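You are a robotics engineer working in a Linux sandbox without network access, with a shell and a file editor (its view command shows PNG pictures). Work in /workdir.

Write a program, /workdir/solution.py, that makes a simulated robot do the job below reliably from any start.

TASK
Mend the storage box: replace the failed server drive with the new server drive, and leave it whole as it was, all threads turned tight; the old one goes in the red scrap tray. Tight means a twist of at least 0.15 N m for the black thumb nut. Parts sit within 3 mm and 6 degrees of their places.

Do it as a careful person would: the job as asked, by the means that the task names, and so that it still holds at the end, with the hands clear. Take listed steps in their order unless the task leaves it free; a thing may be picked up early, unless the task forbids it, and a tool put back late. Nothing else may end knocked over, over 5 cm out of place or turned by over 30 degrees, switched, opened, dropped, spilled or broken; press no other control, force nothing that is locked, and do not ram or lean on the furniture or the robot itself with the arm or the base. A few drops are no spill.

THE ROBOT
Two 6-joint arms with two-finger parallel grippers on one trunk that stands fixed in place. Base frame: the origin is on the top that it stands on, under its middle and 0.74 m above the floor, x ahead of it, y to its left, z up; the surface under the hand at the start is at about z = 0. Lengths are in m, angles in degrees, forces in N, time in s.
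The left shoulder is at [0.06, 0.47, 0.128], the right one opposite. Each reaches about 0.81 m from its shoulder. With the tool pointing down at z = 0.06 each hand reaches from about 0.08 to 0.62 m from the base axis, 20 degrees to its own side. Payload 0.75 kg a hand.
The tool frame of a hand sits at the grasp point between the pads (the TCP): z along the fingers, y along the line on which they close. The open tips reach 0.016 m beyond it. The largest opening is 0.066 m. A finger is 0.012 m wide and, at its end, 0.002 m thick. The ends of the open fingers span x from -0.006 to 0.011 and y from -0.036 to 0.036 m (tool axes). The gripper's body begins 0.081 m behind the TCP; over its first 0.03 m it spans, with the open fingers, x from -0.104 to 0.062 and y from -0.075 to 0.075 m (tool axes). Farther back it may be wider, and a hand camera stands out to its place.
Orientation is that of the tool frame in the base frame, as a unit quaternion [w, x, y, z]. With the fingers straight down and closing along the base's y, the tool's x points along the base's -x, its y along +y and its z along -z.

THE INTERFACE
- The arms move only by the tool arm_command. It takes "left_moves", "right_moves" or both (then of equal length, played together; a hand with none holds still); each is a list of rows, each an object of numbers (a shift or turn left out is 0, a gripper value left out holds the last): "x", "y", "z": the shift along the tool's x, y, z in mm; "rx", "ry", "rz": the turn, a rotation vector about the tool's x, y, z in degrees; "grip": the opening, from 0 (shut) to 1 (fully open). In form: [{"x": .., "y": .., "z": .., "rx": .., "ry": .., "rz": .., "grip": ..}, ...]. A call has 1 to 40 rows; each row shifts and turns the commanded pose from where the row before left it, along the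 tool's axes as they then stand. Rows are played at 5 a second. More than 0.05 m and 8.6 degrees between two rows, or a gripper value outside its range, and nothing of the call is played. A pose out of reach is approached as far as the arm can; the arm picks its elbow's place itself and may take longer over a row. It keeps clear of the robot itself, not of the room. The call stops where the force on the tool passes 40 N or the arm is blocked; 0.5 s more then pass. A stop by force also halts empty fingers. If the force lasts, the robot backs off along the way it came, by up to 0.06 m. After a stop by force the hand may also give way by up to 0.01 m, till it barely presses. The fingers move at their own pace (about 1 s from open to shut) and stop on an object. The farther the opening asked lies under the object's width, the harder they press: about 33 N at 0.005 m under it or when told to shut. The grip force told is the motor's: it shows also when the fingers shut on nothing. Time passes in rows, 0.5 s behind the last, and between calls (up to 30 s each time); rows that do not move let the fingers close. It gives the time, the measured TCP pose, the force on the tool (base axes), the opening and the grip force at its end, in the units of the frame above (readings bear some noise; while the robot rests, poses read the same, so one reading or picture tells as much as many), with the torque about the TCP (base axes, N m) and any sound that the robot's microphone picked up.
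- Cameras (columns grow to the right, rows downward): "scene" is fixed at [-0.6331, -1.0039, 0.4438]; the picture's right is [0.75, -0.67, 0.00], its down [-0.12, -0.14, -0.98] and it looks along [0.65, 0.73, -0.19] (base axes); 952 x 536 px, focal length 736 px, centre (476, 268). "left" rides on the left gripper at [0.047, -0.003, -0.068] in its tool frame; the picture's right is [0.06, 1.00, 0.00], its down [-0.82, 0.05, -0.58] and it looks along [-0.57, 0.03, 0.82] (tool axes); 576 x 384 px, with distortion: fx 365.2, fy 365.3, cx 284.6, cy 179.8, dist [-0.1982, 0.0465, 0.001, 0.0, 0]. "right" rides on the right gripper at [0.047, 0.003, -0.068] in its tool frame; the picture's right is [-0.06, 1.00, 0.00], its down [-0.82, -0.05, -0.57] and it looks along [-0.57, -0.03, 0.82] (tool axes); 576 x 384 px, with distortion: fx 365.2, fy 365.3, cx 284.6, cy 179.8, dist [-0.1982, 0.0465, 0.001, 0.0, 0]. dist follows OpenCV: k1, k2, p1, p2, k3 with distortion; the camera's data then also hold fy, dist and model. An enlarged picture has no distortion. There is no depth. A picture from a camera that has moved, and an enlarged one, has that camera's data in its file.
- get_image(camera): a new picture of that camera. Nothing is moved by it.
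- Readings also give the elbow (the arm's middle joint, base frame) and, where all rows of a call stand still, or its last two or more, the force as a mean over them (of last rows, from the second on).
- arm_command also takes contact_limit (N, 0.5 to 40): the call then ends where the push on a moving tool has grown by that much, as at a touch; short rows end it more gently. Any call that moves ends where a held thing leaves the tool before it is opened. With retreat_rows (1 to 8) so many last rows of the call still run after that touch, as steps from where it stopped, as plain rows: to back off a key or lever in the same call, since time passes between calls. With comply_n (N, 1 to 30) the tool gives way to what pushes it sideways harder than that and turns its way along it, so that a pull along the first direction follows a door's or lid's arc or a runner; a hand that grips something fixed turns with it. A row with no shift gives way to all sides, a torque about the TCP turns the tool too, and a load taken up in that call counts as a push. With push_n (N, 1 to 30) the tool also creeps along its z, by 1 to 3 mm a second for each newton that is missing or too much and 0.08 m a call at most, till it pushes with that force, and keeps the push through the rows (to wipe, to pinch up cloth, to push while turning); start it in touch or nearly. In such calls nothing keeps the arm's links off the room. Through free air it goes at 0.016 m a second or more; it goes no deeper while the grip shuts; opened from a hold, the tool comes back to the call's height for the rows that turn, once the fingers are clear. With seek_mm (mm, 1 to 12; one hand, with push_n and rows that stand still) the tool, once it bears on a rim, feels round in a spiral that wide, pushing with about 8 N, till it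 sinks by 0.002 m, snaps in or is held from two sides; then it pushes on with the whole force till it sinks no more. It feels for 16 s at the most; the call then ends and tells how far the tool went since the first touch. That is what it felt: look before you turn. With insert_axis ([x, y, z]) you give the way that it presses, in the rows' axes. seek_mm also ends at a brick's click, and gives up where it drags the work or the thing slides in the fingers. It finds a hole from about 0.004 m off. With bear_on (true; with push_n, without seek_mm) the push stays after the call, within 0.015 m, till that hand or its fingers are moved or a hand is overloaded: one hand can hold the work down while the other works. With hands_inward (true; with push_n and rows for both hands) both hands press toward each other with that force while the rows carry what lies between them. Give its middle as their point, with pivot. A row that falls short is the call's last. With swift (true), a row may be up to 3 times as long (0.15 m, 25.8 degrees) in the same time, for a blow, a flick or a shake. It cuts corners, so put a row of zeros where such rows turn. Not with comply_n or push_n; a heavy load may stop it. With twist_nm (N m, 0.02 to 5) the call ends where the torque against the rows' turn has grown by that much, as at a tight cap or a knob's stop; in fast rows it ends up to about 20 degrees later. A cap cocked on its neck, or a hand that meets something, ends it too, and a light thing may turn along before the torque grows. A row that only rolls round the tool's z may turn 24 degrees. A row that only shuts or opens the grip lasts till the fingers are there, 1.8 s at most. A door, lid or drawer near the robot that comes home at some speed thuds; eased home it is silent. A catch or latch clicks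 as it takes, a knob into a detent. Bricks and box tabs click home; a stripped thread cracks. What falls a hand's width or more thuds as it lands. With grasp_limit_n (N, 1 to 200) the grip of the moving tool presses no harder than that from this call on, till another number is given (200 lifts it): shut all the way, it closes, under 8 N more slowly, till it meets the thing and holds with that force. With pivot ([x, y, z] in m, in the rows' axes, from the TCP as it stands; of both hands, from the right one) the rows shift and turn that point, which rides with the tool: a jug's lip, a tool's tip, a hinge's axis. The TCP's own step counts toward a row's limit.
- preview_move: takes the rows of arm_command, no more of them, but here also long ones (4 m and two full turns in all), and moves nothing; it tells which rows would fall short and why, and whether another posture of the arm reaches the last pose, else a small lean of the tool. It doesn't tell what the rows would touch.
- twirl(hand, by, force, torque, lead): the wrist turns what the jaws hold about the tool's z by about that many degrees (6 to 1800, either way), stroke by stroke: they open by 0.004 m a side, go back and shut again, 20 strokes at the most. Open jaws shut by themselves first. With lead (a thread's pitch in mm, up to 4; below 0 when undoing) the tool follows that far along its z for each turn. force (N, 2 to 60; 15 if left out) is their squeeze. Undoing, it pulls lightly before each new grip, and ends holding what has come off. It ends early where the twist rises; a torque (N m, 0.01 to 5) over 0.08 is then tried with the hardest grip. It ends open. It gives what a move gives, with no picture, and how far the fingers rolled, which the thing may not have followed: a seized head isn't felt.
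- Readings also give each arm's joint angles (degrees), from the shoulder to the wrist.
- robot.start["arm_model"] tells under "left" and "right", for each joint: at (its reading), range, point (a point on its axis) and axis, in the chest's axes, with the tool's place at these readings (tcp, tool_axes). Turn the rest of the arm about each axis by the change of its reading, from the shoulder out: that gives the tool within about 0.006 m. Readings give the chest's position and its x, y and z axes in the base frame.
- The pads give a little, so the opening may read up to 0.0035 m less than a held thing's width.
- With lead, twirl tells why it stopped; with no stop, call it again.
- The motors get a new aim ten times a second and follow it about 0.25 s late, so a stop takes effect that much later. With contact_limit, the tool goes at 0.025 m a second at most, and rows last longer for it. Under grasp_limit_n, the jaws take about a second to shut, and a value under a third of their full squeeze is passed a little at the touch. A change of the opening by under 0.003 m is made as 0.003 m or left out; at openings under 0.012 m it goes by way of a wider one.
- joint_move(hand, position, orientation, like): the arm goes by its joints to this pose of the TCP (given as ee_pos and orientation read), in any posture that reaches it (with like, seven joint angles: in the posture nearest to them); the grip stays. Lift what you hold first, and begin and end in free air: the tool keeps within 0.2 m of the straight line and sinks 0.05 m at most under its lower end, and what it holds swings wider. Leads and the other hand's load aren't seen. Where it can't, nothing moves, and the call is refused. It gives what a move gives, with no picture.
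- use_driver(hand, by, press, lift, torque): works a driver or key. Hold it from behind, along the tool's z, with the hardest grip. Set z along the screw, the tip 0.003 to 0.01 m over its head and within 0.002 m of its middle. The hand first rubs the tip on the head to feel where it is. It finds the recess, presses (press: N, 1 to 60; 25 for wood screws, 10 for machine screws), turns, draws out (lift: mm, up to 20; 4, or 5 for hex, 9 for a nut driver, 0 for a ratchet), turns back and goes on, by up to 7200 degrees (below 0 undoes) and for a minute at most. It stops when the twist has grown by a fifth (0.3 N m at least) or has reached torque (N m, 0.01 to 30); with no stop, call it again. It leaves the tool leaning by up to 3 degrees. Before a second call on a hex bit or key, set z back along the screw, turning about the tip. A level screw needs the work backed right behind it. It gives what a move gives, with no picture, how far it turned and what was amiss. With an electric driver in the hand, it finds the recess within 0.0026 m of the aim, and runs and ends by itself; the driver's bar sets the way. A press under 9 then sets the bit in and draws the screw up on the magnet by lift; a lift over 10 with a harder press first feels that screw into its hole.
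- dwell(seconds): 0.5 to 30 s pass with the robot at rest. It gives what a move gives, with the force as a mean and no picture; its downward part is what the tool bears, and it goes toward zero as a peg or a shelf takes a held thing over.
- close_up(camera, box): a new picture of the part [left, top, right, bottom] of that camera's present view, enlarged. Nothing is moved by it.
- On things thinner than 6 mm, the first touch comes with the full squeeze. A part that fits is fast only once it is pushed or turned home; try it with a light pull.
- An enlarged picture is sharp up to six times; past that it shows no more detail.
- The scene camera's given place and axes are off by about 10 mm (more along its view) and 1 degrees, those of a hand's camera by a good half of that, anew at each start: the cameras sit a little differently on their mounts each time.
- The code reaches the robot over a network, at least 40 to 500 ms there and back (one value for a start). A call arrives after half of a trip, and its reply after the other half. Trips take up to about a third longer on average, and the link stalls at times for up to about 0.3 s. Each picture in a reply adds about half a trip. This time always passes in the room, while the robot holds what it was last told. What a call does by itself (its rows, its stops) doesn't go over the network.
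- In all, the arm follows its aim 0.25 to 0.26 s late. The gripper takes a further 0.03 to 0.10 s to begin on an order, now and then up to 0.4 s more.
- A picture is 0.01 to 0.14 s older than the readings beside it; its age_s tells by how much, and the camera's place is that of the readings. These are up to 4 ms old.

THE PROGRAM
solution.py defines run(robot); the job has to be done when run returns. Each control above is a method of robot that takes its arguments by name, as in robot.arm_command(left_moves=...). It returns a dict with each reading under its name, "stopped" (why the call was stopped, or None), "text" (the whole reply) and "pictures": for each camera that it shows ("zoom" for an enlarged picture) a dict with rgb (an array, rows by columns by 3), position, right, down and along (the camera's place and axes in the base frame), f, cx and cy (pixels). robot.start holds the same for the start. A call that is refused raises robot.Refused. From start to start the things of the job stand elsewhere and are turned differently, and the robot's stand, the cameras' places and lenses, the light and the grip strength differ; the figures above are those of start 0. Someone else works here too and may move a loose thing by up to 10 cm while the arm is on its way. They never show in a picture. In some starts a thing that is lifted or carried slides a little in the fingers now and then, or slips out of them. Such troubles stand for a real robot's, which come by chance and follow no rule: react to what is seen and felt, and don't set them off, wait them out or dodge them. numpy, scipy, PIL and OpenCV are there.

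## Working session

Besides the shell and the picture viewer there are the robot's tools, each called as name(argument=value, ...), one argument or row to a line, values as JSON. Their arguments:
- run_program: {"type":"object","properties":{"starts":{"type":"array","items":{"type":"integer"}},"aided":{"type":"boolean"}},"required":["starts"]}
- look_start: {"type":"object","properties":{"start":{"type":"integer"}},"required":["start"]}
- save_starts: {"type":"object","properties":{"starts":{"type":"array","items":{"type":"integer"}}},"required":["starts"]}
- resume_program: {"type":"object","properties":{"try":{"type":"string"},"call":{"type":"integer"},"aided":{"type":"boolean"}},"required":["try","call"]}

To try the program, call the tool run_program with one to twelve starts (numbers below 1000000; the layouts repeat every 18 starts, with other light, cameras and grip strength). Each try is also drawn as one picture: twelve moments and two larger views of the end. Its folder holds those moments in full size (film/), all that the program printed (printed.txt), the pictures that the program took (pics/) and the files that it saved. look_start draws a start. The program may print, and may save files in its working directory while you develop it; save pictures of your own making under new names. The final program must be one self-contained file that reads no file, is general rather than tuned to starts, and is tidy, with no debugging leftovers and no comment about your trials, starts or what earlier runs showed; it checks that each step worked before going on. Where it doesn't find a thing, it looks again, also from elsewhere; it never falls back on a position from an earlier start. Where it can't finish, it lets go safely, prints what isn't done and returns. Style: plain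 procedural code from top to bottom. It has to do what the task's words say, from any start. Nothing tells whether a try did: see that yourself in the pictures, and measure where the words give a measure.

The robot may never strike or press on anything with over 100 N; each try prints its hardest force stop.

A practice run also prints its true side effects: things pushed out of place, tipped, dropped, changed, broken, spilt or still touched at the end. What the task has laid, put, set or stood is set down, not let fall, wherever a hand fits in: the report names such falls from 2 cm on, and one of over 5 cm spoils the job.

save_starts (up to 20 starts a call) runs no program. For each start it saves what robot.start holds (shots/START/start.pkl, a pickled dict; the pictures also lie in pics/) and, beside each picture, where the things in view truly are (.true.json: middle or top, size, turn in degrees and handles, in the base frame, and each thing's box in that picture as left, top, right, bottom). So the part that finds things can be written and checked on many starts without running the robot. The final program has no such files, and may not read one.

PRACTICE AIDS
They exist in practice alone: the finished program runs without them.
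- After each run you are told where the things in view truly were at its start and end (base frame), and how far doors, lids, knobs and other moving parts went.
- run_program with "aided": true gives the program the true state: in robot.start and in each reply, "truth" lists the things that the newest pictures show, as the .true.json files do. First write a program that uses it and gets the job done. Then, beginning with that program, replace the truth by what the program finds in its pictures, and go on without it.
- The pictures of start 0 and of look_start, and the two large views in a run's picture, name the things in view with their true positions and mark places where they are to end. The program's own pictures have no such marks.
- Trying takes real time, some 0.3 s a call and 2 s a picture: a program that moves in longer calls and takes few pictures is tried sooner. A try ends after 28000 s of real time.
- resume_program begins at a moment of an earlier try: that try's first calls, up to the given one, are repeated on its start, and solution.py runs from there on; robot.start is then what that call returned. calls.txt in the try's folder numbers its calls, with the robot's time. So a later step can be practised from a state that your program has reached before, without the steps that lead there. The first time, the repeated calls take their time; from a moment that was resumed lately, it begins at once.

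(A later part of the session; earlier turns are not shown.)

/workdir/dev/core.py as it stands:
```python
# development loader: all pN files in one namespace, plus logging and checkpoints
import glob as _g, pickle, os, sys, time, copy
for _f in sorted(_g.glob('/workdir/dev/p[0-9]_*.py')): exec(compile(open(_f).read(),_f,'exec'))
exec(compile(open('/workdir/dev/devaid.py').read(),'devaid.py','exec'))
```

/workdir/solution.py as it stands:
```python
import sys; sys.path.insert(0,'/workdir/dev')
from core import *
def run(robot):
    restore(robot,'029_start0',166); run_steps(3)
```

```bash
cd /workdir && awk '/STEP 10/,/STEP 99/' runs/030_start0/trace.txt | cut -c1-170
```

```text
 ==== STEP 10 fitting the new drive #480 t1157
 > fetch new drive . #480
  = choose_grasp new drive (165 -245 4 y-90 t0) -> right (0 0 99 y90 t20) (164 1 16 y-75 t0)  #480
  > locate new drive right #480
   = travel left (260 460 320 y177 t0) -> None [-1.   1.1 -0.8] F[-1.8 -0.8 -1.2] w65.7 #482
   = travel right (207 -232 179 y20 t5) -> None [-0.9 -0.5 -1.1] F[0.8 0.9 0.9] w65.7 #484
   pic 69 r new drive 0.97 n290 [-1.1 -1.2  0.2  0.3 -0.6  0.5] 
  = choose_grasp new drive (164 -244 4 y-90 t0) -> right (0 0 99 y90 t20) (164 1 16 y-75 t0)  #485
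  > pick right new drive (0 0 99 y90 t20) #485
   > reach_for right new drive (0 0 99 y90 t20) #485
     = line right (163 -244 153 y0 t20) -> None [0.3 0.7 0.6] F[-1.4 -0.9 -0.5] w24.1 #488
    = travel right (163 -244 153 y0 t20) -> None [0.3 0.7 0.6] F[-1.4 -0.9 -0.5] w24.1 #488
    pic 70 r new drive 0.96 n214 [-0.4  0.7  1.   0.2  0.1 -0.2] 
    = line right (164 -244 125 y0 t20) -> None [-0.2 -0.3  1.4] F[-0.7 -2.4  0.2] w24.1 #490
    = settle right . -> 0.6859 [-0.2 -0.3  1.4  0.5 -0.2  0.2] #490
    pic 71 r new drive 0.97 n323 [-0.   0.1  0.2 -0.   0.   0. ] 
    = line right (164 -244 103 y0 t20) -> None [0.8 0.6 0.9] F[ 0.9  1.5 -0.2] w24.1 #492
    = settle right . -> 0.95 [ 0.8  0.6  0.9  0.  -0.1 -0.2] #492
    pic 72 r new drive 0.98 n445 [ 0.1 -0.1 -0.3 -0.2 -0.1 -0. ] 
   = close_on right new drive -> None F[ 0.1 -0.9 -1. ] w14.5 #494
   = line right (165 -244 119 y-0 t20) -> None [-0.4 -0.  -1.7] F[ 0.7  1.3 -4.7] w14.5 #495
   = line right (165 -244 144 y-0 t20) -> None [-1.2 -2.4 -1. ] F[-0.8 -0.9 -3.2] w14.5 #496
    pic 73 r new drive 0.98 n322 [-0.5  0.  -0.1 -0.  -0.2  0.2] 
   = check_hold new drive . -> None off seat [240.  -63.7  27.6   0.   -1.  -14.3] #497
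  = line right (164 -246 316 y-0 t20) -> None [-0.5 -0.4  0.3] F[-0.1  1.  -2. ] w14.5 #498
  = line right (166 1 226 y14 t20) -> None [-0.4  3.3 -9. ] F[ 4.8 13.3  2.7] w14.5 #501
 = travel right (166 1 226 y14 t20) -> None [-0.4  3.3 -9. ] F[ 4.8 13.3  2.7] w14.5 #501
 > watch right new drive #501
  = travel left (336 172 261 y40 t40) -> None [-0.6 -2.2 -0.9] F[-2.9  1.1 -0.8] w65.7 #503
 = line right (166 1 226 y14 t20) -> None [-0.5 -0.7 -4.6] F[-0.7 -0.2 -4.7] w14.5 #504
  pic 74 r new drive 0.93 n309 [ 0.   0.4  0.3  0.4  0.  -0.1] 
  pic 75 l new drive 0.88 n99 [ 0.  -1.3 -0.4 -0.5  0.4  0.8] 
  pic 74 r chassis 0.95 n290 [-0.5 -1.5 -1.3  0.2 -0.1  0.6] 
  pic 75 l chassis 0.71 n432 [ 0.9 -0.5 -1.3  0.   0.1 -0.3] 
 = check_hold new drive . -> None off seat [  2.   -1.5 107.   -0.7  -0.7   0.2] #506
 = settle right . -> 0.7476 [ 0.6  0.9 -1.1 -0.1  0.1  0.1] #507
 = line right (165 -0 180 y14 t20) -> None [ 1.4  1.5 -0.3] F[ 3.7 10.   0.3] w14.5 #508
  pic 76 r new drive 0.89 n283 [-0.   0.1 -0.  -0.   0.1 -0. ] 
  pic 77 l new drive 0.78 n65 [ 0.7  0.3  0.7  0.3 -0.3  0.2] 
  pic 76 r chassis 0.93 n678 [ 0.6  0.5 -0.1  0.2 -0.3  0.1] 
  pic 77 l chassis 0.71 n419 [-0.  -0.1 -0.6 -0.1  0.1 -0.2] 
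 = check_hold new drive . -> None off seat [-1.2  2.9 65.2  0.6  0.2  0. ] #510
 = settle right . -> 0.8465 [-0.1 -0.1  3.2  0.6 -0.3  0. ] #512
 = line right (165 0 117 y14 t20) -> None [ 0.5 -0.5  2.9] F[ 1.  -0.4 -2. ] w14.5 #513
 push 12 [ 1.2  0.3  1.   0.2  0.1 -0.1] [-2.3, -3.8, 6.1] 
 [515 arm_command] heard: snap
 push 18 [ 1.   0.7  0.3  0.2  0.  -0.1] [-0.6, 2.2, 12.1]  snap
 = line right (165 0 115 y14 t20) -> None [ 0.2 -0.6  0.3] F[ 0.4  1.3 -4.8] w14.5 #516
 > let_go right new drive chassis #516
  = line right (164 -1 161 y14 t20) -> None [-0.6  0.4  1.9] F[ 0.7  1.1 -0.3] w24.5 #518
 > confirm_seat new drive . #518
  pic 78 r chassis 0.85 n894 [-0.1  0.3  0.   0.  -0.2 -0. ] 
  pic 78 r new drive 0.88 n177 [-0.5 -0.5  0.1  0.3 -0.1 -0.2] 
  pic 79 l chassis 0.75 n557 [ 0.5 -0.2 -0.3 -0.1  0.  -0.2] 
  pic 79 l new drive 0.91 n114 [ 0.1  0.5 -0.4 -0.4 -0.2  0. ] 
 CHECKPOINT after 10 call 521 time 1240.5
 ==== STEP 11 putting on the clamp bar #521 t1240
 > fetch bar . #521
  = choose_grasp bar (512 349 -0 y120 t0) -> left (0 0 20 y180 t0) (160 18 116 y-76 t0)  #521
  > locate bar left #521
    = line right (164 -1 186 y15 t20) -> None [-0.1  2.1  3.4] F[1.5 6.1 1.7] w24.5 #522
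   = travel right (260 -460 320 y-177 t0) -> None [-2.  -1.4 -1.1] F[-0.7 -0.7 -0.4] w65.9 #524
   = travel left (511 332 172 y-100 t15) -> None [-1.3 -0.6  0.8] F[ 1.8 -0.4  1.5] w65.7 #526
   pic 80 l bar 0.99 n181 [ 2.  -0.5  0.6 -0.3 -0.   0. ] 
  = choose_grasp bar (511 351 0 y120 t0) -> left (0 0 20 y180 t0) (160 18 116 y-76 t0)  #527
  > pick left bar (0 0 20 y180 t0) #527
   > reach_for left bar (0 0 20 y180 t0) #527
     = line left (511 351 70 y-60 t0) -> None [ 0.2 -1.5  0.7] F[-1.7  0.6 -0.2] w44.7 #530
    = travel left (511 351 70 y-60 t0) -> None [ 0.2 -1.5  0.7] F[-1.7  0.6 -0.2] w44.7 #530
    pic 81 l bar 1.00 n150 [-1.   0.4 -0.5  0.   0.  -0. ] 
    = line left (511 350 41 y-60 t0) -> None [-0.9 -2.8  0. ] F[-1.7  1.  -0.7] w44.7 #532
    = settle left . -> 0.8631 [ 0.2 -0.9 -0.2 -0.4 -0.1  0.1] #535
    pic 82 l bar 1.00 n191 [-0.   0.2 -0.9  0.1 -0.1  0. ] 
    = line left (511 350 19 y-60 t0) -> None [ 0.3 -0.5 -0.3] F[0.7 0.2 0.6] w44.7 #537
    = settle left . -> 0.546 [ 0.3 -0.5 -0.3 -0.2 -0.1 -0.1] #537
    pic 83 l bar 1.00 n213 [ 0.5 -0.2 -0.7  0.  -0.1 -0. ] 
   = close_on left bar -> None F[-2.1  1.4 -0.5] w23.0 #539
   = line left (511 349 34 y-60 t0) -> None [-0.   0.1 -4.9] F[ 3.1 -1.5 -1.5] w23.0 #540
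   = line left (511 349 59 y-60 t0) -> None [-1.5  0.2 -1.8] F[ 1.2  0.  -1.7] w23.0 #541
    pic 84 l bar 1.00 n178 [ 0.5  0.4 -0.5 -0.  -0.2 -0. ] 
   = check_hold bar . -> None off seat [-234.9  421.1  -77.9   -0.2   -0.  -164.6] #542
  = line left (510 349 209 y-60 t0) -> None [-0.1  0.8 -0.7] F[-4.5  1.7 -2.6] w23.0 #543
  = line left (160 19 191 y104 t0) -> None [ 0.6 -2.7 -1.4] F[ 1.1 -5.   0.6] w23.0 #546
 = travel left (160 19 191 y104 t0) -> None [ 0.6 -2.7 -1.4] F[ 1.1 -5.   0.6] w23.0 #546
 > watch left bar #546
  = travel right (195 -213 261 y-80 t40) -> None [ 0.5 -1.  -1.3] F[-0.9 -0.7  0.1] w65.9 #548
  pic 85 l bar 1.00 n180 [ 0.3  0.  -3.2  0.   1.1 -0.1] 
  pic 86 r bar 0.84 n55 [-0.8  0.3  1.9  0.1  0.1 -0.1] 
  pic 85 l chassis 0.88 n180 [ 0.6  0.7  0.6 -0.  -0.   0.2] 
  pic 86 r chassis 0.91 n658 [-1.3  1.2  0.1  0.6  0.1 -0.3] 
 = check_hold bar . -> None off seat [ 1.9 -0.3 51.5  0.1  1.1 -0.1] #550
 = settle left . -> 0.6125 [ 0.2 -1.2  0.8  0.1 -0.1 -0.1] #551
 = line left (160 19 182 y104 t1) -> None [1.2 0.1 0.7] F[-0.4  1.6 -1.7] w23.0 #552
  pic 87 l bar 1.00 n179 [ 0.4  0.  -0.3  0.   0.  -0. ] 
  pic 88 r bar 0.88 n57 [-0.2 -1.4 -0.1 -0.1 -0.1  0.1] 
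  pic 87 l chassis 0.86 n196 [ 0.3 -0.4  0.2 -0.   0.1 -0. ] 
  pic 88 r chassis 0.90 n478 [-0.9 -0.6 -0.7 -0.3 -0.   0.1] 
 = check_hold bar . -> None off seat [ 0.   1.2 44.4  0.1 -0.1 -0. ] #554
 = settle left . -> 0.8431 [ 0.2 -0.3  1.3 -0.2  0.3  0. ] #555
 = feel_about left (160 19 178 y104 t1) -> None [-0.  -0.7 -0.2  0.4 -0.2 -0.2] F[ 0.2 -2.5  0.5] w23.0 #556
 = line left (160 19 175 y104 t1) -> None [-0.3 -1.7  4. ] F[ 0.2 -2.3  1.8] w23.0 #557
  pic 89 l bar 1.00 n179 [ 0.3  0.  -0.1  0.   0.2 -0. ] 
  pic 90 r bar 0.88 n58 [ 0.2  0.2 -0.1  0.   0.1  0. ] 
  pic 89 l chassis 0.84 n198 [ 0.2 -0.1  0.4 -0.1  0.   0.1] 
  pic 90 r chassis 0.91 n618 [-0.5  0.2 -0.5  0.1  0.  -0.1] 
 = check_hold bar . -> None off seat [ 1.7 -0.6 39.7  0.1 -0.2 -0.1] #559
 = line left (160 20 183 y104 t1) -> None [-1.1 -1.7  1.1] F[-0.8 -0.2 -0.9] w23.0 #560
  pic 91 l bar 0.99 n177 [ 0.3  0.  -0.1  0.   0.1 -0. ] 
  pic 92 r bar 0.85 n56 [-0.2 -0.1  0.2  0.  -0.1  0. ] 
  pic 91 l chassis 0.84 n191 [-0.   0.1  0.2 -0.   0.   0. ] 
  pic 92 r chassis 0.90 n635 [-0.6  0.  -0.3  0.   0.  -0.1] 
 = check_hold bar . -> None off seat [ 1.4 -1.6 45.  -0.2 -0.2 -0.2] #562
 = settle left . -> 0.8476 [-0.7  0.3  0.2  0.3  0.   0.1] #567
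 = feel_about left (160 20 178 y104 t1) -> None [ 0.6  1.4 -3.8  0.5  0.3  0.1] F[ 0.2  1.3 -0.7] w23.0 #568
 = line left (160 20 175 y104 t1) -> None [ 0.4 -0.3 -0.6] F[-0.7  1.4 -1.7] w23.0 #569
  pic 93 l bar 1.00 n180 [ 0.3 -0.1 -0.   0.   0.1 -0.1] 
  pic 94 r bar 0.86 n56 [-0.  -0.3  0.1 -0.  -0.  -0. ] 
  pic 93 l chassis 0.81 n184 [ 0.1 -0.1  0.3 -0.   0.1  0.1] 
  pic 94 r chassis 0.89 n457 [-0.4 -0.1 -0.3 -0.1  0.   0.1] 
 = check_hold bar . -> None off seat [ 0.2  0.2 35.4  0.1  0.  -0. ] #571
 = line left (160 20 138 y104 t1) -> None [-0.8 -0.5  1.8] F[ 1.  -1.5  1.4] w23.0 #572
 > let_go left bar chassis #572
  = line left (160 18 184 y104 t1) -> None [-0.4 -0.4  2.9] F[ 1.8 -4.6  2.1] w45.0 #574
 > confirm_seat bar . #574
  pic 95 l chassis 0.86 n596 [-0.2  0.3  0.  -0.1  0.3  0. ] 
  pic 95 l bar 1.00 n149 [-0.1  0.   0.7 -0.2  0.5  0. ] 
  pic 96 r chassis 0.87 n690 [-0.5 -0.1 -0.2  0.1  0.1 -0.1] 
  pic 96 r bar 0.90 n98 [ 0.5 -0.2 -0.2  0.6  0.2  0.1] 
 CHECKPOINT after 11 call 577 time 1361.8
 ==== STEP 12 putting on the fan bridge #577 t1362
 > fetch bridge . #577
  = choose_grasp bridge (309 390 0 y-30 t0) -> left (0 0 20 y180 t0) (160 18 130 y-76 t0)  #577
  > locate bridge left #577
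   = travel right (260 -460 320 y-177 t0) -> None [ 0.3 -1.2 -0.1] F[ 1.3 -0.8  0.3] w65.9 #579
   = travel left (323 398 175 y20 t15) -> None [ 0.8 -0.9  1.2] F[1.  0.6 1.1] w66.0 #581
   pic 97 l bridge 0.83 n317 [-2.2  0.7 -0.9 -0.2  0.2 -0.4] 
  = choose_grasp bridge (308 392 -0 y-31 t0) -> left (0 0 20 y180 t0) (160 18 130 y-76 t0)  #582
  > pick left bridge (0 0 20 y180 t0) #582
   > reach_for left bridge (0 0 20 y180 t0) #582
     = line left (308 392 69 y149 t0) -> None [3.5 2.6 0.5] F[ 3.4 -1.4 -0.7] w66.0 #585
    = travel left (308 392 69 y149 t0) -> None [3.5 2.6 0.5] F[ 3.4 -1.4 -0.7] w66.0 #585
    pic 98 l bridge 0.95 n233 [ 0.1 -0.3 -0.3  0.   0.2  0. ] 
    = line left (308 392 41 y149 t0) -> None [-1.8 -1.6 -0. ] F[-0.6  0.8 -1.9] w66.0 #587
    = settle left . -> 0.7225 [ 0.7  0.2  0.3 -0.1 -0.3 -0. ] #589
    pic 99 l bridge 0.92 n289 [-0.  -0.2 -0.   0.1 -0.   0. ] 
    = line left (308 391 19 y149 t0) -> None [-0.2 -0.9  0.1] F[ 0.4 -0.9 -1.8] w66.0 #591
    = settle left . -> 0.9072 [-0.2 -0.9  0.1 -0.1  0.1 -0.1] #591
    pic 100 l bridge 0.90 n339 [-0.1 -0.5 -0.   0.1  0.  -0. ] 
   = close_on left bridge -> None F[ 2.1 -0.5 -0.4] w49.1 #593
   = line left (309 390 35 y149 t0) -> None [1.3 0.3 3. ] F[-1.9  0.  -0.3] w49.1 #594
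   = line left (309 390 60 y149 t0) -> None [-0.9  0.6 -0. ] F[-0.6 -0.8 -1.5] w49.1 #595
    pic 101 l bridge 0.89 n293 [ 0.5 -0.6  0.2 -0.  -0.1 -0. ] 
   = check_hold bridge . -> None off seat [-325.2  234.5  -90.    -0.    -0.1   45.1] #596
  = line left (308 391 210 y149 t0) -> None [-1.5  1.6 -0.8] F[ 1.2  0.9 -0.3] w49.1 #597
  = line left (160 17 190 y104 t0) -> None [-0.3 -1.8 -1.3] F[ 1.4 -5.2  0.2] w49.1 #600
 = travel left (160 17 190 y104 t0) -> None [-0.3 -1.8 -1.3] F[ 1.4 -5.2  0.2] w49.1 #600
 > watch left bridge #600
  = travel right (195 -213 262 y-80 t40) -> None [-0.4  1.  -1.6] F[-1.9 -1.9 -1.6] w65.9 #602
  pic 102 l bridge 0.85 n271 [ 0.  -0.  -0.   0.1  0.   0. ] 
  pic 103 r bridge 0.85 n124 [ 0.6 -0.9 -0.4 -0.1 -0.2 -0. ] 
  pic 103 r chassis 0.91 n559 [-1.3 -0.7 -0.   0.1  0.2 -0.1] 
 = check_hold bridge . -> None off seat [ 2.  -0.7 38.4  0.1  0.2  0. ] #604
 = settle left . -> 0.6191 [ 0.4  0.3 -2.3  0.6 -0.3  0. ] #605
 = line left (160 18 182 y104 t0) -> None [-1.6 -0.5 -1.6] F[ 1.5 -4.8  1.5] w49.1 #606
  pic 104 l bridge 0.86 n274 [-0. -0.  0.  0.  0. -0.] 
  pic 105 r bridge 0.85 n121 [ 0.3 -0.2 -0.  -0.  -0.1 -0. ] 
  pic 105 r chassis 0.89 n333 [-0.3 -0.3 -0.3 -0.1  0.1  0.1] 
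 = check_hold bridge . -> None off seat [ 0.4 -1.6 30.5 -0.1  0.  -0.1] #608
 = settle left . -> 0.8528 [-0.3  0.7  0.4  0.4 -0.2 -0.1] #609
 = feel_about left (160 18 177 y104 t0) -> None [-0.3 -1.2 -2.6  0.3  0.3  0.1] F[-0.3  1.3 -2. ] w49.1 #610
 = line left (160 18 174 y104 t0) -> None [ 0.9 -1.1 -1.5] F[-0.3 -2.7 -0.8] w49.1 #611
  pic 106 l bridge 0.87 n279 [-0. -0.  0.  0.  0. -0.] 
  pic 107 r bridge 0.90 n125 [ 0.4 -0.1  0.3 -0.  -0.1 -0.1] 
  pic 107 r chassis 0.93 n492 [-0.6  0.4 -0.1  0.1  0.1 -0. ] 
 = check_hold bridge . -> None off seat [ 1.8  0.2 22.7  0.1  0.2 -0.1] #613
 = line left (160 18 149 y104 t0) -> None [-0.7 -0.6  1.5] F[ 0.6 -1.2  3. ] w49.1 #614
 > let_go left bridge chassis #614
  = line left (159 18 195 y104 t1) -> None [ 0.3 -1.2  1.7] F[-0.5 -0.9  0.5] w66.0 #616
 > confirm_seat bridge . #616
  pic 108 l chassis 0.85 n329 [ 0.4 -0.1  0.1 -0.2 -0.2  0.1] 
  pic 108 l bridge 0.88 n177 [ 0.2 -0.1 -0.2  0.   0.2  0. ] 
  pic 109 r chassis 0.86 n480 [-0.  -0.2  0.1 -0.1 -0.   0. ] 
  pic 109 r bridge 0.85 n223 [ 0.2  0.  -0.   0.1 -0.  -0. ] 
 CHECKPOINT after 12 call 619 time 1451.5
 ==== STEP 13 putting on the hood #619 t1452
 > fetch hood . #619
  = choose_grasp hood (430 150 -1 y-90 t0) -> left (0 0 110 y180 t10) (160 19 68 y-76 t0)  #619
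  > locate hood left #619
   = travel right (260 -460 320 y-177 t0) -> None [-0.7  0.6 -1.2] F[ 1.3  0.6 -1.6] w65.9 #621
   = travel left (355 148 236 y180 t5) -> None [0.1 0.1 0.2] F[ 0.7 -1.   0.5] w66.0 #623
   pic 110 l hood 0.93 n260 [-1.5  1.9 -0.8 -0.   0.3 -0.5] 
  = choose_grasp hood (432 151 -1 y-91 t0) -> left (0 0 110 y180 t10) (160 19 68 y-76 t0)  #624
  > pick left hood (0 0 110 y180 t10) #624
   > reach_for left hood (0 0 110 y180 t10) #624
    = travel left (431 151 159 y89 t10) -> None [ 0.9 -0.8 -1.9] F[ 1.5 -2.   0.5] w45.0 #626
    pic 111 l hood 0.80 n137 [-1.  -1.9 -0.4  0.2  0.1  0.1] 
    = line left (429 152 131 y89 t10) -> None [-0.2  0.1  3.2] F[-3.4  1.9 -0.9] w45.0 #628
    = settle left . -> 0.7457 [ 0.7 -0.2 -0.3  0.  -0.  -0.3] #629
    pic 112 l hood 0.76 n165 [ 0.6  0.4 -0.4  0.3 -0.1 -0.1] 
    = line left (429 151 109 y89 t10) -> None [1.  0.2 0.5] F[ 0.1 -1.1  0.2] w45.0 #631
    = settle left . -> 0.9377 [-0.3 -0.7  0.9 -0.4  0.1 -0.1] #632
    pic 113 l hood 0.72 n191 [ 0.4  0.1 -0.1  0.2 -0.  -0. ] 
   = close_on left hood -> None F[-0.9  0.4  0. ] w15.5 #634
   = line left (430 151 125 y89 t10) -> None [-0.2  1.7 -3.7] F[ 3.6 -1.5 -2.9] w15.5 #635
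   = line left (430 151 150 y89 t10) -> None [-1.9  0.5 -1.8] F[-4.6  2.  -4.3] w15.5 #636
    pic 114 l hood 0.73 n137 [ 0.   0.4  0.1  0.2 -0.1  0. ] 
   = check_hold hood . -> None off seat [-61.4 292.7 -30.3   0.1  -0.2 -15. ] #637
  = line left (428 151 299 y89 t10) -> None [-0.3 -0.3 -0.8] F[-5.9  4.6 -7. ] w15.5 #638
  = line left (161 19 279 y104 t10) -> None [ 0.2 -0.8 -0.1] F[ 1.2 -6.2  0.6] w15.5 #641
 = travel left (161 19 279 y104 t10) -> None [ 0.2 -0.8 -0.1] F[ 1.2 -6.2  0.6] w15.5 #641
 > watch left hood #641
  = travel right (194 -212 262 y-80 t40) -> None [ 0.2 -0.8  1.9] F[ 0.6 -0.2  0.1] w65.9 #643
  pic 115 l hood 0.50 n95 [-1.   0.6 -0.5 -0.1  2.6 -0. ] REJECTED
  pic 116 r hood 0.84 n194 [ 0.4 -0.2 -5.3 -0.2  0.3  0. ] 
  pic 116 r chassis 0.84 n187 [-2.3 -0.7  1.7  0.1  0.1 -0. ] 
 = check_hold hood . -> None off seat [ 1.4  0.6 96.2  0.   0.4 -0. ] #645
 = settle left . -> 0.9193 [ 1.1 -1.8 -3.8  0.3  0.1 -0. ] #645
 = line left (159 21 195 y104 t10) -> None [-0.2  0.3  1.8] F[ 1.  -0.2 -2.7] w15.5 #646
  pic 117 l hood 0.82 n142 [-0.6  0.  -3.3  0.5 -0.1  0. ] 
  pic 118 r hood 0.91 n142 [ 0.1  0.3  1.  -0.   0.1 -0. ] 
 = check_hold hood . -> None off seat [-0.4  0.3 12.5  0.2 -0.4 -0.1] #648
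 = settle left . -> 0.5334 [-0.1 -0.4 -0.6 -0.1 -0.2 -0.1] #650
 = feel_about left (160 19 193 y104 t10) -> None [ 0.2 -0.5 -3.6 -0.  -0.   0.1] F[ 0.5 -4.2 -3.5] w15.5 #651
 = line left (160 19 190 y104 t10) -> None [ 0.3 -0.4 -0.7] F[ 0.9 -3.  -4.4] w15.5 #652
  pic 119 l hood 0.79 n137 [ 0.  -0.  -0.2  0.2 -0.   0. ] 
  pic 120 r hood 0.88 n132 [ 0.4 -0.   1.1 -0.1 -0.   0. ] 
 = check_hold hood . -> None off seat [ 1.3  0.5  4.7  0.2 -0.4 -0.1] #654
 = line left (160 19 184 y104 t10) -> None [ 0.2 -0.2  2.5] F[-0.1 -1.9 -0.4] w15.5 #655
 > let_go left hood chassis #655
  = line left (160 19 231 y104 t11) -> None [0.8 0.1 2.1] F[ 0.7  0.3 -1. ] w44.5 #657
 > confirm_seat hood . #657
  pic 121 l chassis 0.79 n134 [-0.8 -0.2 -0.2  0.3 -0.1  0.1] 
  pic 121 l hood 0.80 n131 [ 0.2  0.  -0.6  0.4  0.1  0. ] 
  pic 122 r chassis 0.89 n186 [ 0.4 -0.1  0.4  0.1 -0.  -0.1] 
  pic 122 r hood 0.93 n187 [ 0.6  0.4  0.1  0.   0.2 -0.1] 
 CHECKPOINT after 13 call 660 time 1536.3
 ==== STEP 14 tightening the left nut #660 t1536
 > start_nut left nut #660
  > fetch left nut . #660
   = choose_grasp left nut (309 70 -0 y-0 t0) -> left (0 0 20 y180 t0) (135 107 151 y-16 t0)  #660
   > locate left nut left #660
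    = travel right (260 -460 320 y-177 t0) -> None [-0.8  2.3  0.1] F[1.7 0.7 0.4] w65.9 #662
    = travel left (376 49 157 y-20 t5) -> None [-0.1  0.   0.7] F[-5.6  6.3 -3.5] w65.5 #664
    pic 123 l left nut 0.98 n50 [-0.9  0.2 -0.1  0.   0.  -0. ] 
   = choose_grasp left nut (308 70 -0 y-0 t0) -> left (0 0 20 y180 t0) (135 107 151 y-16 t0)  #665
   > pick left left nut (0 0 20 y180 t0) #665
    > reach_for left left nut (0 0 20 y180 t0) #665
      = line left (308 70 69 y180 t0) -> None [-0.1  0.2  0.1] F[ 2.2 -5.  -0.2] w39.5 #668
     = travel left (308 70 69 y180 t0) -> None [-0.1  0.2  0.1] F[ 2.2 -5.  -0.2] w39.5 #668
     pic 124 l left nut 0.95 n81 [ 0.2  0.4  0.1  0.  -0.1  0. ] 
     = line left (308 71 41 y180 t0) -> None [ 0.6  2.4 -0.9] F[-1.7  2.6 -0.4] w39.5 #670
     = settle left . -> 0.7753 [ 0.8  0.3 -0.4 -0.2  0.2  0.1] #672
     pic 125 l left nut 0.88 n95 [ 0.4  0.1 -0.   0.  -0.1 -0. ] 
     = line left (308 71 19 y180 t0) -> None [ 0.   2.  -0.6] F[ 0.  -0.5 -1.1] w39.5 #674
     = settle left . -> 0.6645 [-0.6  0.7 -0.5 -0.   0.4 -0. ] #675
     pic 126 l left nut 0.76 n100 [-0.   0.1  0.  -0.  -0.1 -0. ] 
    = close_on left left nut -> None F[ 2.9 -3.3 -0.4] w21.2 #677
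    = line left (308 71 34 y180 t0) -> None [-0.6  0.1  2.7] F[ 0.1 -1.5 -1.1] w21.2 #678
    = line left (308 71 59 y180 t0) -> None [ 0.6 -0.8 -0.5] F[ 2.4 -1.7 -0.8] w21.2 #679
     pic 127 l left nut 0.67 n48 [ 0.4 -0.3 -0.7  0.  -0.4 -0. ] 
    = check_hold left nut . -> None off seat [  79.2  159.3 -111.9    0.3   -0.4   75.4] #680
   = line left (309 70 227 y180 t0) -> None [-0.   1.1 -0.2] F[-3.1  5.3 -3.4] w21.2 #681
   = line left (135 106 197 y-108 t0) -> None [-1.2 -0.9 -2.2] F[-0.9 -0.3 -0.5] w21.2 #684
  = travel left (135 106 197 y-108 t0) -> None [-1.2 -0.9 -2.2] F[-0.9 -0.3 -0.5] w21.2 #684
   pic 128 l left nut 0.71 n50 [ 0.  -0.1 -0.1 -0.  -0.1 -0. ] 
   pic 128 l chassis 1.00 n60 [-0.   1.1  0.2  0.1 -0.  -0.1] 
  = check_hold left nut . -> None off seat [  0.4  -2.4  23.5   1.4   0.2 147.1] #685
  = line left (136 106 181 y-108 t0) -> None [-0.4 -1.2  2.2] F[ 0.9 -1.4  1.2] w21.2 #686
  = settle left . -> 0.6136 [-0.4  0.1  0.2  0.3 -0.1 -0.1] #688
   [689 STOPPED] stopped in row 3 (left hand): the force on the tool passed its limit at 40 N (the readings are from after the stop); the commanded pose is now the measur
   [689 arm_command] stops so far: 1, the hardest at 40 N | stopped in row 3 (left hand): the force on the tool passed its limit at 40 N (the readings are from after the 
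 TROUBLE the left arm was stopped: stopped in row 3 (left hand): the force on the tool passed its limit at 40 N (the readings are from after the stop); the commanded pose
```

```bash
cd /workdir && cat runs/025_start0/solution.py | head -80; cat runs/025_start0/printed.txt | head -60
```

```text
import sys; sys.path.insert(0,'/workdir/dev')
from x1 import *
def run(robot):
    restore(robot,'024_start0',219)
    h='left'; n='left nut'; s=1
    def rep(t): print(t,'z %.2f'%(where(h)[2,3]*1000),force(h),S['reply'][h+'_torque'],S[h]['width'],'q5 %.1f'%S[h]['q'][5])
    def nut(): picture('right'); print('   nut',[(t['centre'],t['yaw']) for t in truth('thumb') if t['centre'][2]>0.1],[(t['centre'],t['yaw']) for t in truth('chassis')])
    c=where(h)[:3,3].copy(); c[:2]=apply(where('chassis'),[-0.09,0,0.157])[:2]; z=0
    for k in range(9):
        roll(h,(S[h]['q'][5]*s-150),before=[{'grip':0.55}])
        G=lambda:downward(c+[0,0,z],heading(where(h))+180)
        settle(h,G,[.8,.8,1,.6,.6,5])
        set_grip(h,0); rep('gripped')
        if k<5: roll(h,300); rep(k); nut(); z-=0.00067; continue
        if k==5: checkpoint('nut nearly')
        hard=0
        for i in range(25):
            roll(h,12,after=[{},{}]); rep('  %d %d'%(k,i)); 
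            if S['reply'][h+'_torque'][2]>0.22: hard+=1; nut()
            if hard>7: break
        z-=0.00067; nut()
        if hard: break
gripped z 175.52 [ 0.6 -4.8  2.4] [0.11, 0.0, 0.02] 0.0226 q5 149.7
0 z 174.91 [-0.3 -4.3 -0.3] [0.09, 0.17, 0.04] 0.0226 q5 -149.2
   nut [([0.132, 0.106, 0.162], 98.0)] [([0.154, 0.018, 0.079], -76.0)]
gripped z 175.11 [-0.3  2.2  0.5] [-0.03, -0.05, 0.02] 0.0213 q5 148.7
1 z 174.71 [ 0.9 -4.   2.5] [0.13, 0.02, 0.06] 0.0213 q5 -150.9
   nut [([0.132, 0.106, 0.161], 157.0)] [([0.154, 0.018, 0.079], -76.0)]
gripped z 174.39 [ 0.7 -4.1  1.1] [0.0, -0.08, -0.01] 0.0224 q5 152.1
2 z 173.98 [ 1.  -2.3 -0.6] [0.15, -0.17, 0.09] 0.0223 q5 -146.9
   nut [([0.132, 0.106, 0.161], -143.0)] [([0.154, 0.018, 0.079], -76.0)]
gripped z 174.29 [-1.9  1.6  0.7] [-0.08, -0.21, -0.03] 0.0224 q5 149.8
3 z 173.72 [-0.9  1.2 -0.1] [0.05, -0.15, 0.06] 0.0223 q5 -149.6
   nut [([0.132, 0.106, 0.16], -82.0)] [([0.154, 0.018, 0.079], -76.0)]
gripped z 173.17 [ 0.5  0.5 -0.2] [0.16, 0.2, -0.06] 0.0213 q5 149.8
4 z 172.68 [-1.2  1.5 -0.5] [-0.03, -0.2, 0.05] 0.0212 q5 -149.2
   nut [([0.132, 0.106, 0.159], -21.0)] [([0.154, 0.018, 0.079], -76.0)]
gripped z 173.38 [ 0.2 -1.8  0.1] [0.09, 0.05, -0.05] 0.0227 q5 150.6
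CHECKPOINT nut nearly call 252 time 554.7
  5 0 z 173.47 [-0.4 -1.7 -0.8] [0.0, -0.11, 0.12] 0.0227 q5 139.6
  5 1 z 173.47 [ 0.6 -0.7 -0.3] [0.02, -0.09, 0.08] 0.0227 q5 127.6
  5 2 z 173.46 [-0.5 -1.9  0.2] [-0.09, -0.03, 0.08] 0.0227 q5 115.2
  5 3 z 173.45 [ 0.4 -1.3  0. ] [-0.17, 0.02, 0.07] 0.0227 q5 103.6
  5 4 z 173.36 [-0.6  1.7  0.1] [-0.33, -0.14, 0.1] 0.0227 q5 90.9
  5 5 z 173.36 [-0.5  0.5 -1.2] [-0.18, 0.04, 0.08] 0.0227 q5 79.5
  5 6 z 173.35 [-0.2  0.5  0. ] [-0.15, 0.07, 0.07] 0.0227 q5 67.1
  5 7 z 173.26 [-1.5  1.2  1.2] [-0.12, 0.16, 0.09] 0.0227 q5 55.2
  5 8 z 173.28 [-0.2  0.1  1.6] [-0.03, 0.22, 0.03] 0.0227 q5 43.3
  5 9 z 173.28 [-1.9 -0.7  0.6] [0.25, -0.07, 0.05] 0.0227 q5 31.1
  5 10 z 173.28 [-1.6  2.2 -0.4] [0.03, -0.1, 0.1] 0.0227 q5 19.4
  5 11 z 173.18 [-1.  -0.6  0.4] [0.2, -0.11, 0.1] 0.0227 q5 7.5
  5 12 z 173.18 [-0.5  2.5  0.1] [-0.06, -0.26, 0.05] 0.0227 q5 -4.7
  5 13 z 173.15 [-0.4  1.4  0.4] [-0.12, -0.23, 0.06] 0.0227 q5 -17.0
  5 14 z 173.16 [-1.2  2.7  0.5] [-0.25, -0.22, 0.07] 0.0227 q5 -29.0
  5 15 z 173.16 [-1.2  3.1  0.6] [-0.13, -0.31, 0.07] 0.0227 q5 -41.1
  5 16 z 173.17 [-0.6  0.5  0.2] [-0.11, -0.11, 0.11] 0.0227 q5 -52.6
  5 17 z 173.17 [-1.9  3.1  0.8] [-0.26, -0.23, 0.1] 0.0227 q5 -64.8
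  5 18 z 173.17 [-0.6  1.  -0.2] [-0.12, -0.05, 0.07] 0.0227 q5 -76.6
  5 19 z 173.17 [-1.1  1.7  1. ] [-0.32, -0.18, 0.08] 0.0227 q5 -88.9
  5 20 z 173.07 [ 0.3 -0.9 -0.7] [-0.1, 0.11, 0.09] 0.0227 q5 -100.9
  5 21 z 173.07 [ 0.2 -0.2 -1. ] [0.07, -0.13, 0.1] 0.0227 q5 -112.7
  5 22 z 173.07 [-1.3  0.3 -0.8] [-0.15, 0.1, 0.1] 0.0227 q5 -124.6
  5 23 z 173.07 [-0.5  2.2  0.4] [-0.01, -0.12, 0.06] 0.0227 q5 -136.7
  5 24 z 172.97 [-0.6 -1.3 -0.7] [0.2, -0.04, 0.08] 0.0227 q5 -148.5
   nut [([0.132, 0.106, 0.159], 39.0)] [([0.154, 0.018, 0.079], -76.0)]
gripped z 171.88 [ 0.2 -0.9  0.3] [0.09, -0.23, -0.08] 0.0223 q5 149.9
  6 0 z 171.87 [ 0.5 -3.2  0.1] [-0.01, -0.25, 0.05] 0.0223 q5 138.2
  6 1 z 171.88 [-1.   1.   0.2] [-0.21, -0.07, 0.07] 0.0223 q5 126.4
  6 2 z 171.88 [-2.3 -0.5  0.4] [-0.09, -0.29, 0.09] 0.0223 q5 114.2
  6 3 z 171.78 [0.5 1.5 0.1] [-0.13, -0.25, 0.04] 0.0222 q5 102.5
  6 4 z 171.78 [-0.3 -2.7  1.9] [0.26, 0.11, 0.11] 0.0219 q5 90.6
  6 5 z 171.77 [-0.6  1.9 -0.1] [-0.02, -0.12, 0.1] 0.0219 q5 78.2
  6 6 z 171.66 [-0.2 -2.3  2. ] [0.34, 0.02, 0.09] 0.0219 q5 66.9
  6 7 z 171.67 [-0.1 -0.4 -0.2] [-0.08, 0.06, 0.09] 0.0219 q5 54.5
  6 8 z 171.67 [-0.9  1.2  0.1] [-0.09, 0.12, 0.11] 0.0218 q5 42.7
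  6 9 z 171.68 [-0.3  1.2 -0.2] [-0.06, 0.15, 0.11] 0.0218 q5 30.7
  6 10 z 171.66 [-0.6  5.2  0.1] [-0.16, -0.12, 0.14] 0.0218 q5 18.3
  6 11 z 171.47 [-0.6  1.3  0.7] [0.11, -0.15, 0.12] 0.0218 q5 6.8
  6 12 z 171.48 [-1.3  2.9  0. ] [-0.06, -0.18, 0.11] 0.0218 q5 -5.4
  6 13 z 171.48 [-1.4  3.8 -0.7] [-0.16, -0.05, 0.11] 0.0218 q5 -17.6
  6 14 z 171.57 [-2.   2.8  0.2] [-0.16, -0.07, 0.07] 0.0217 q5 -29.5
  6 15 z 171.57 [-0.4  1.9 -1.2] [-0.14, -0.22, 0.1] 0.0213 q5 -41.6
```

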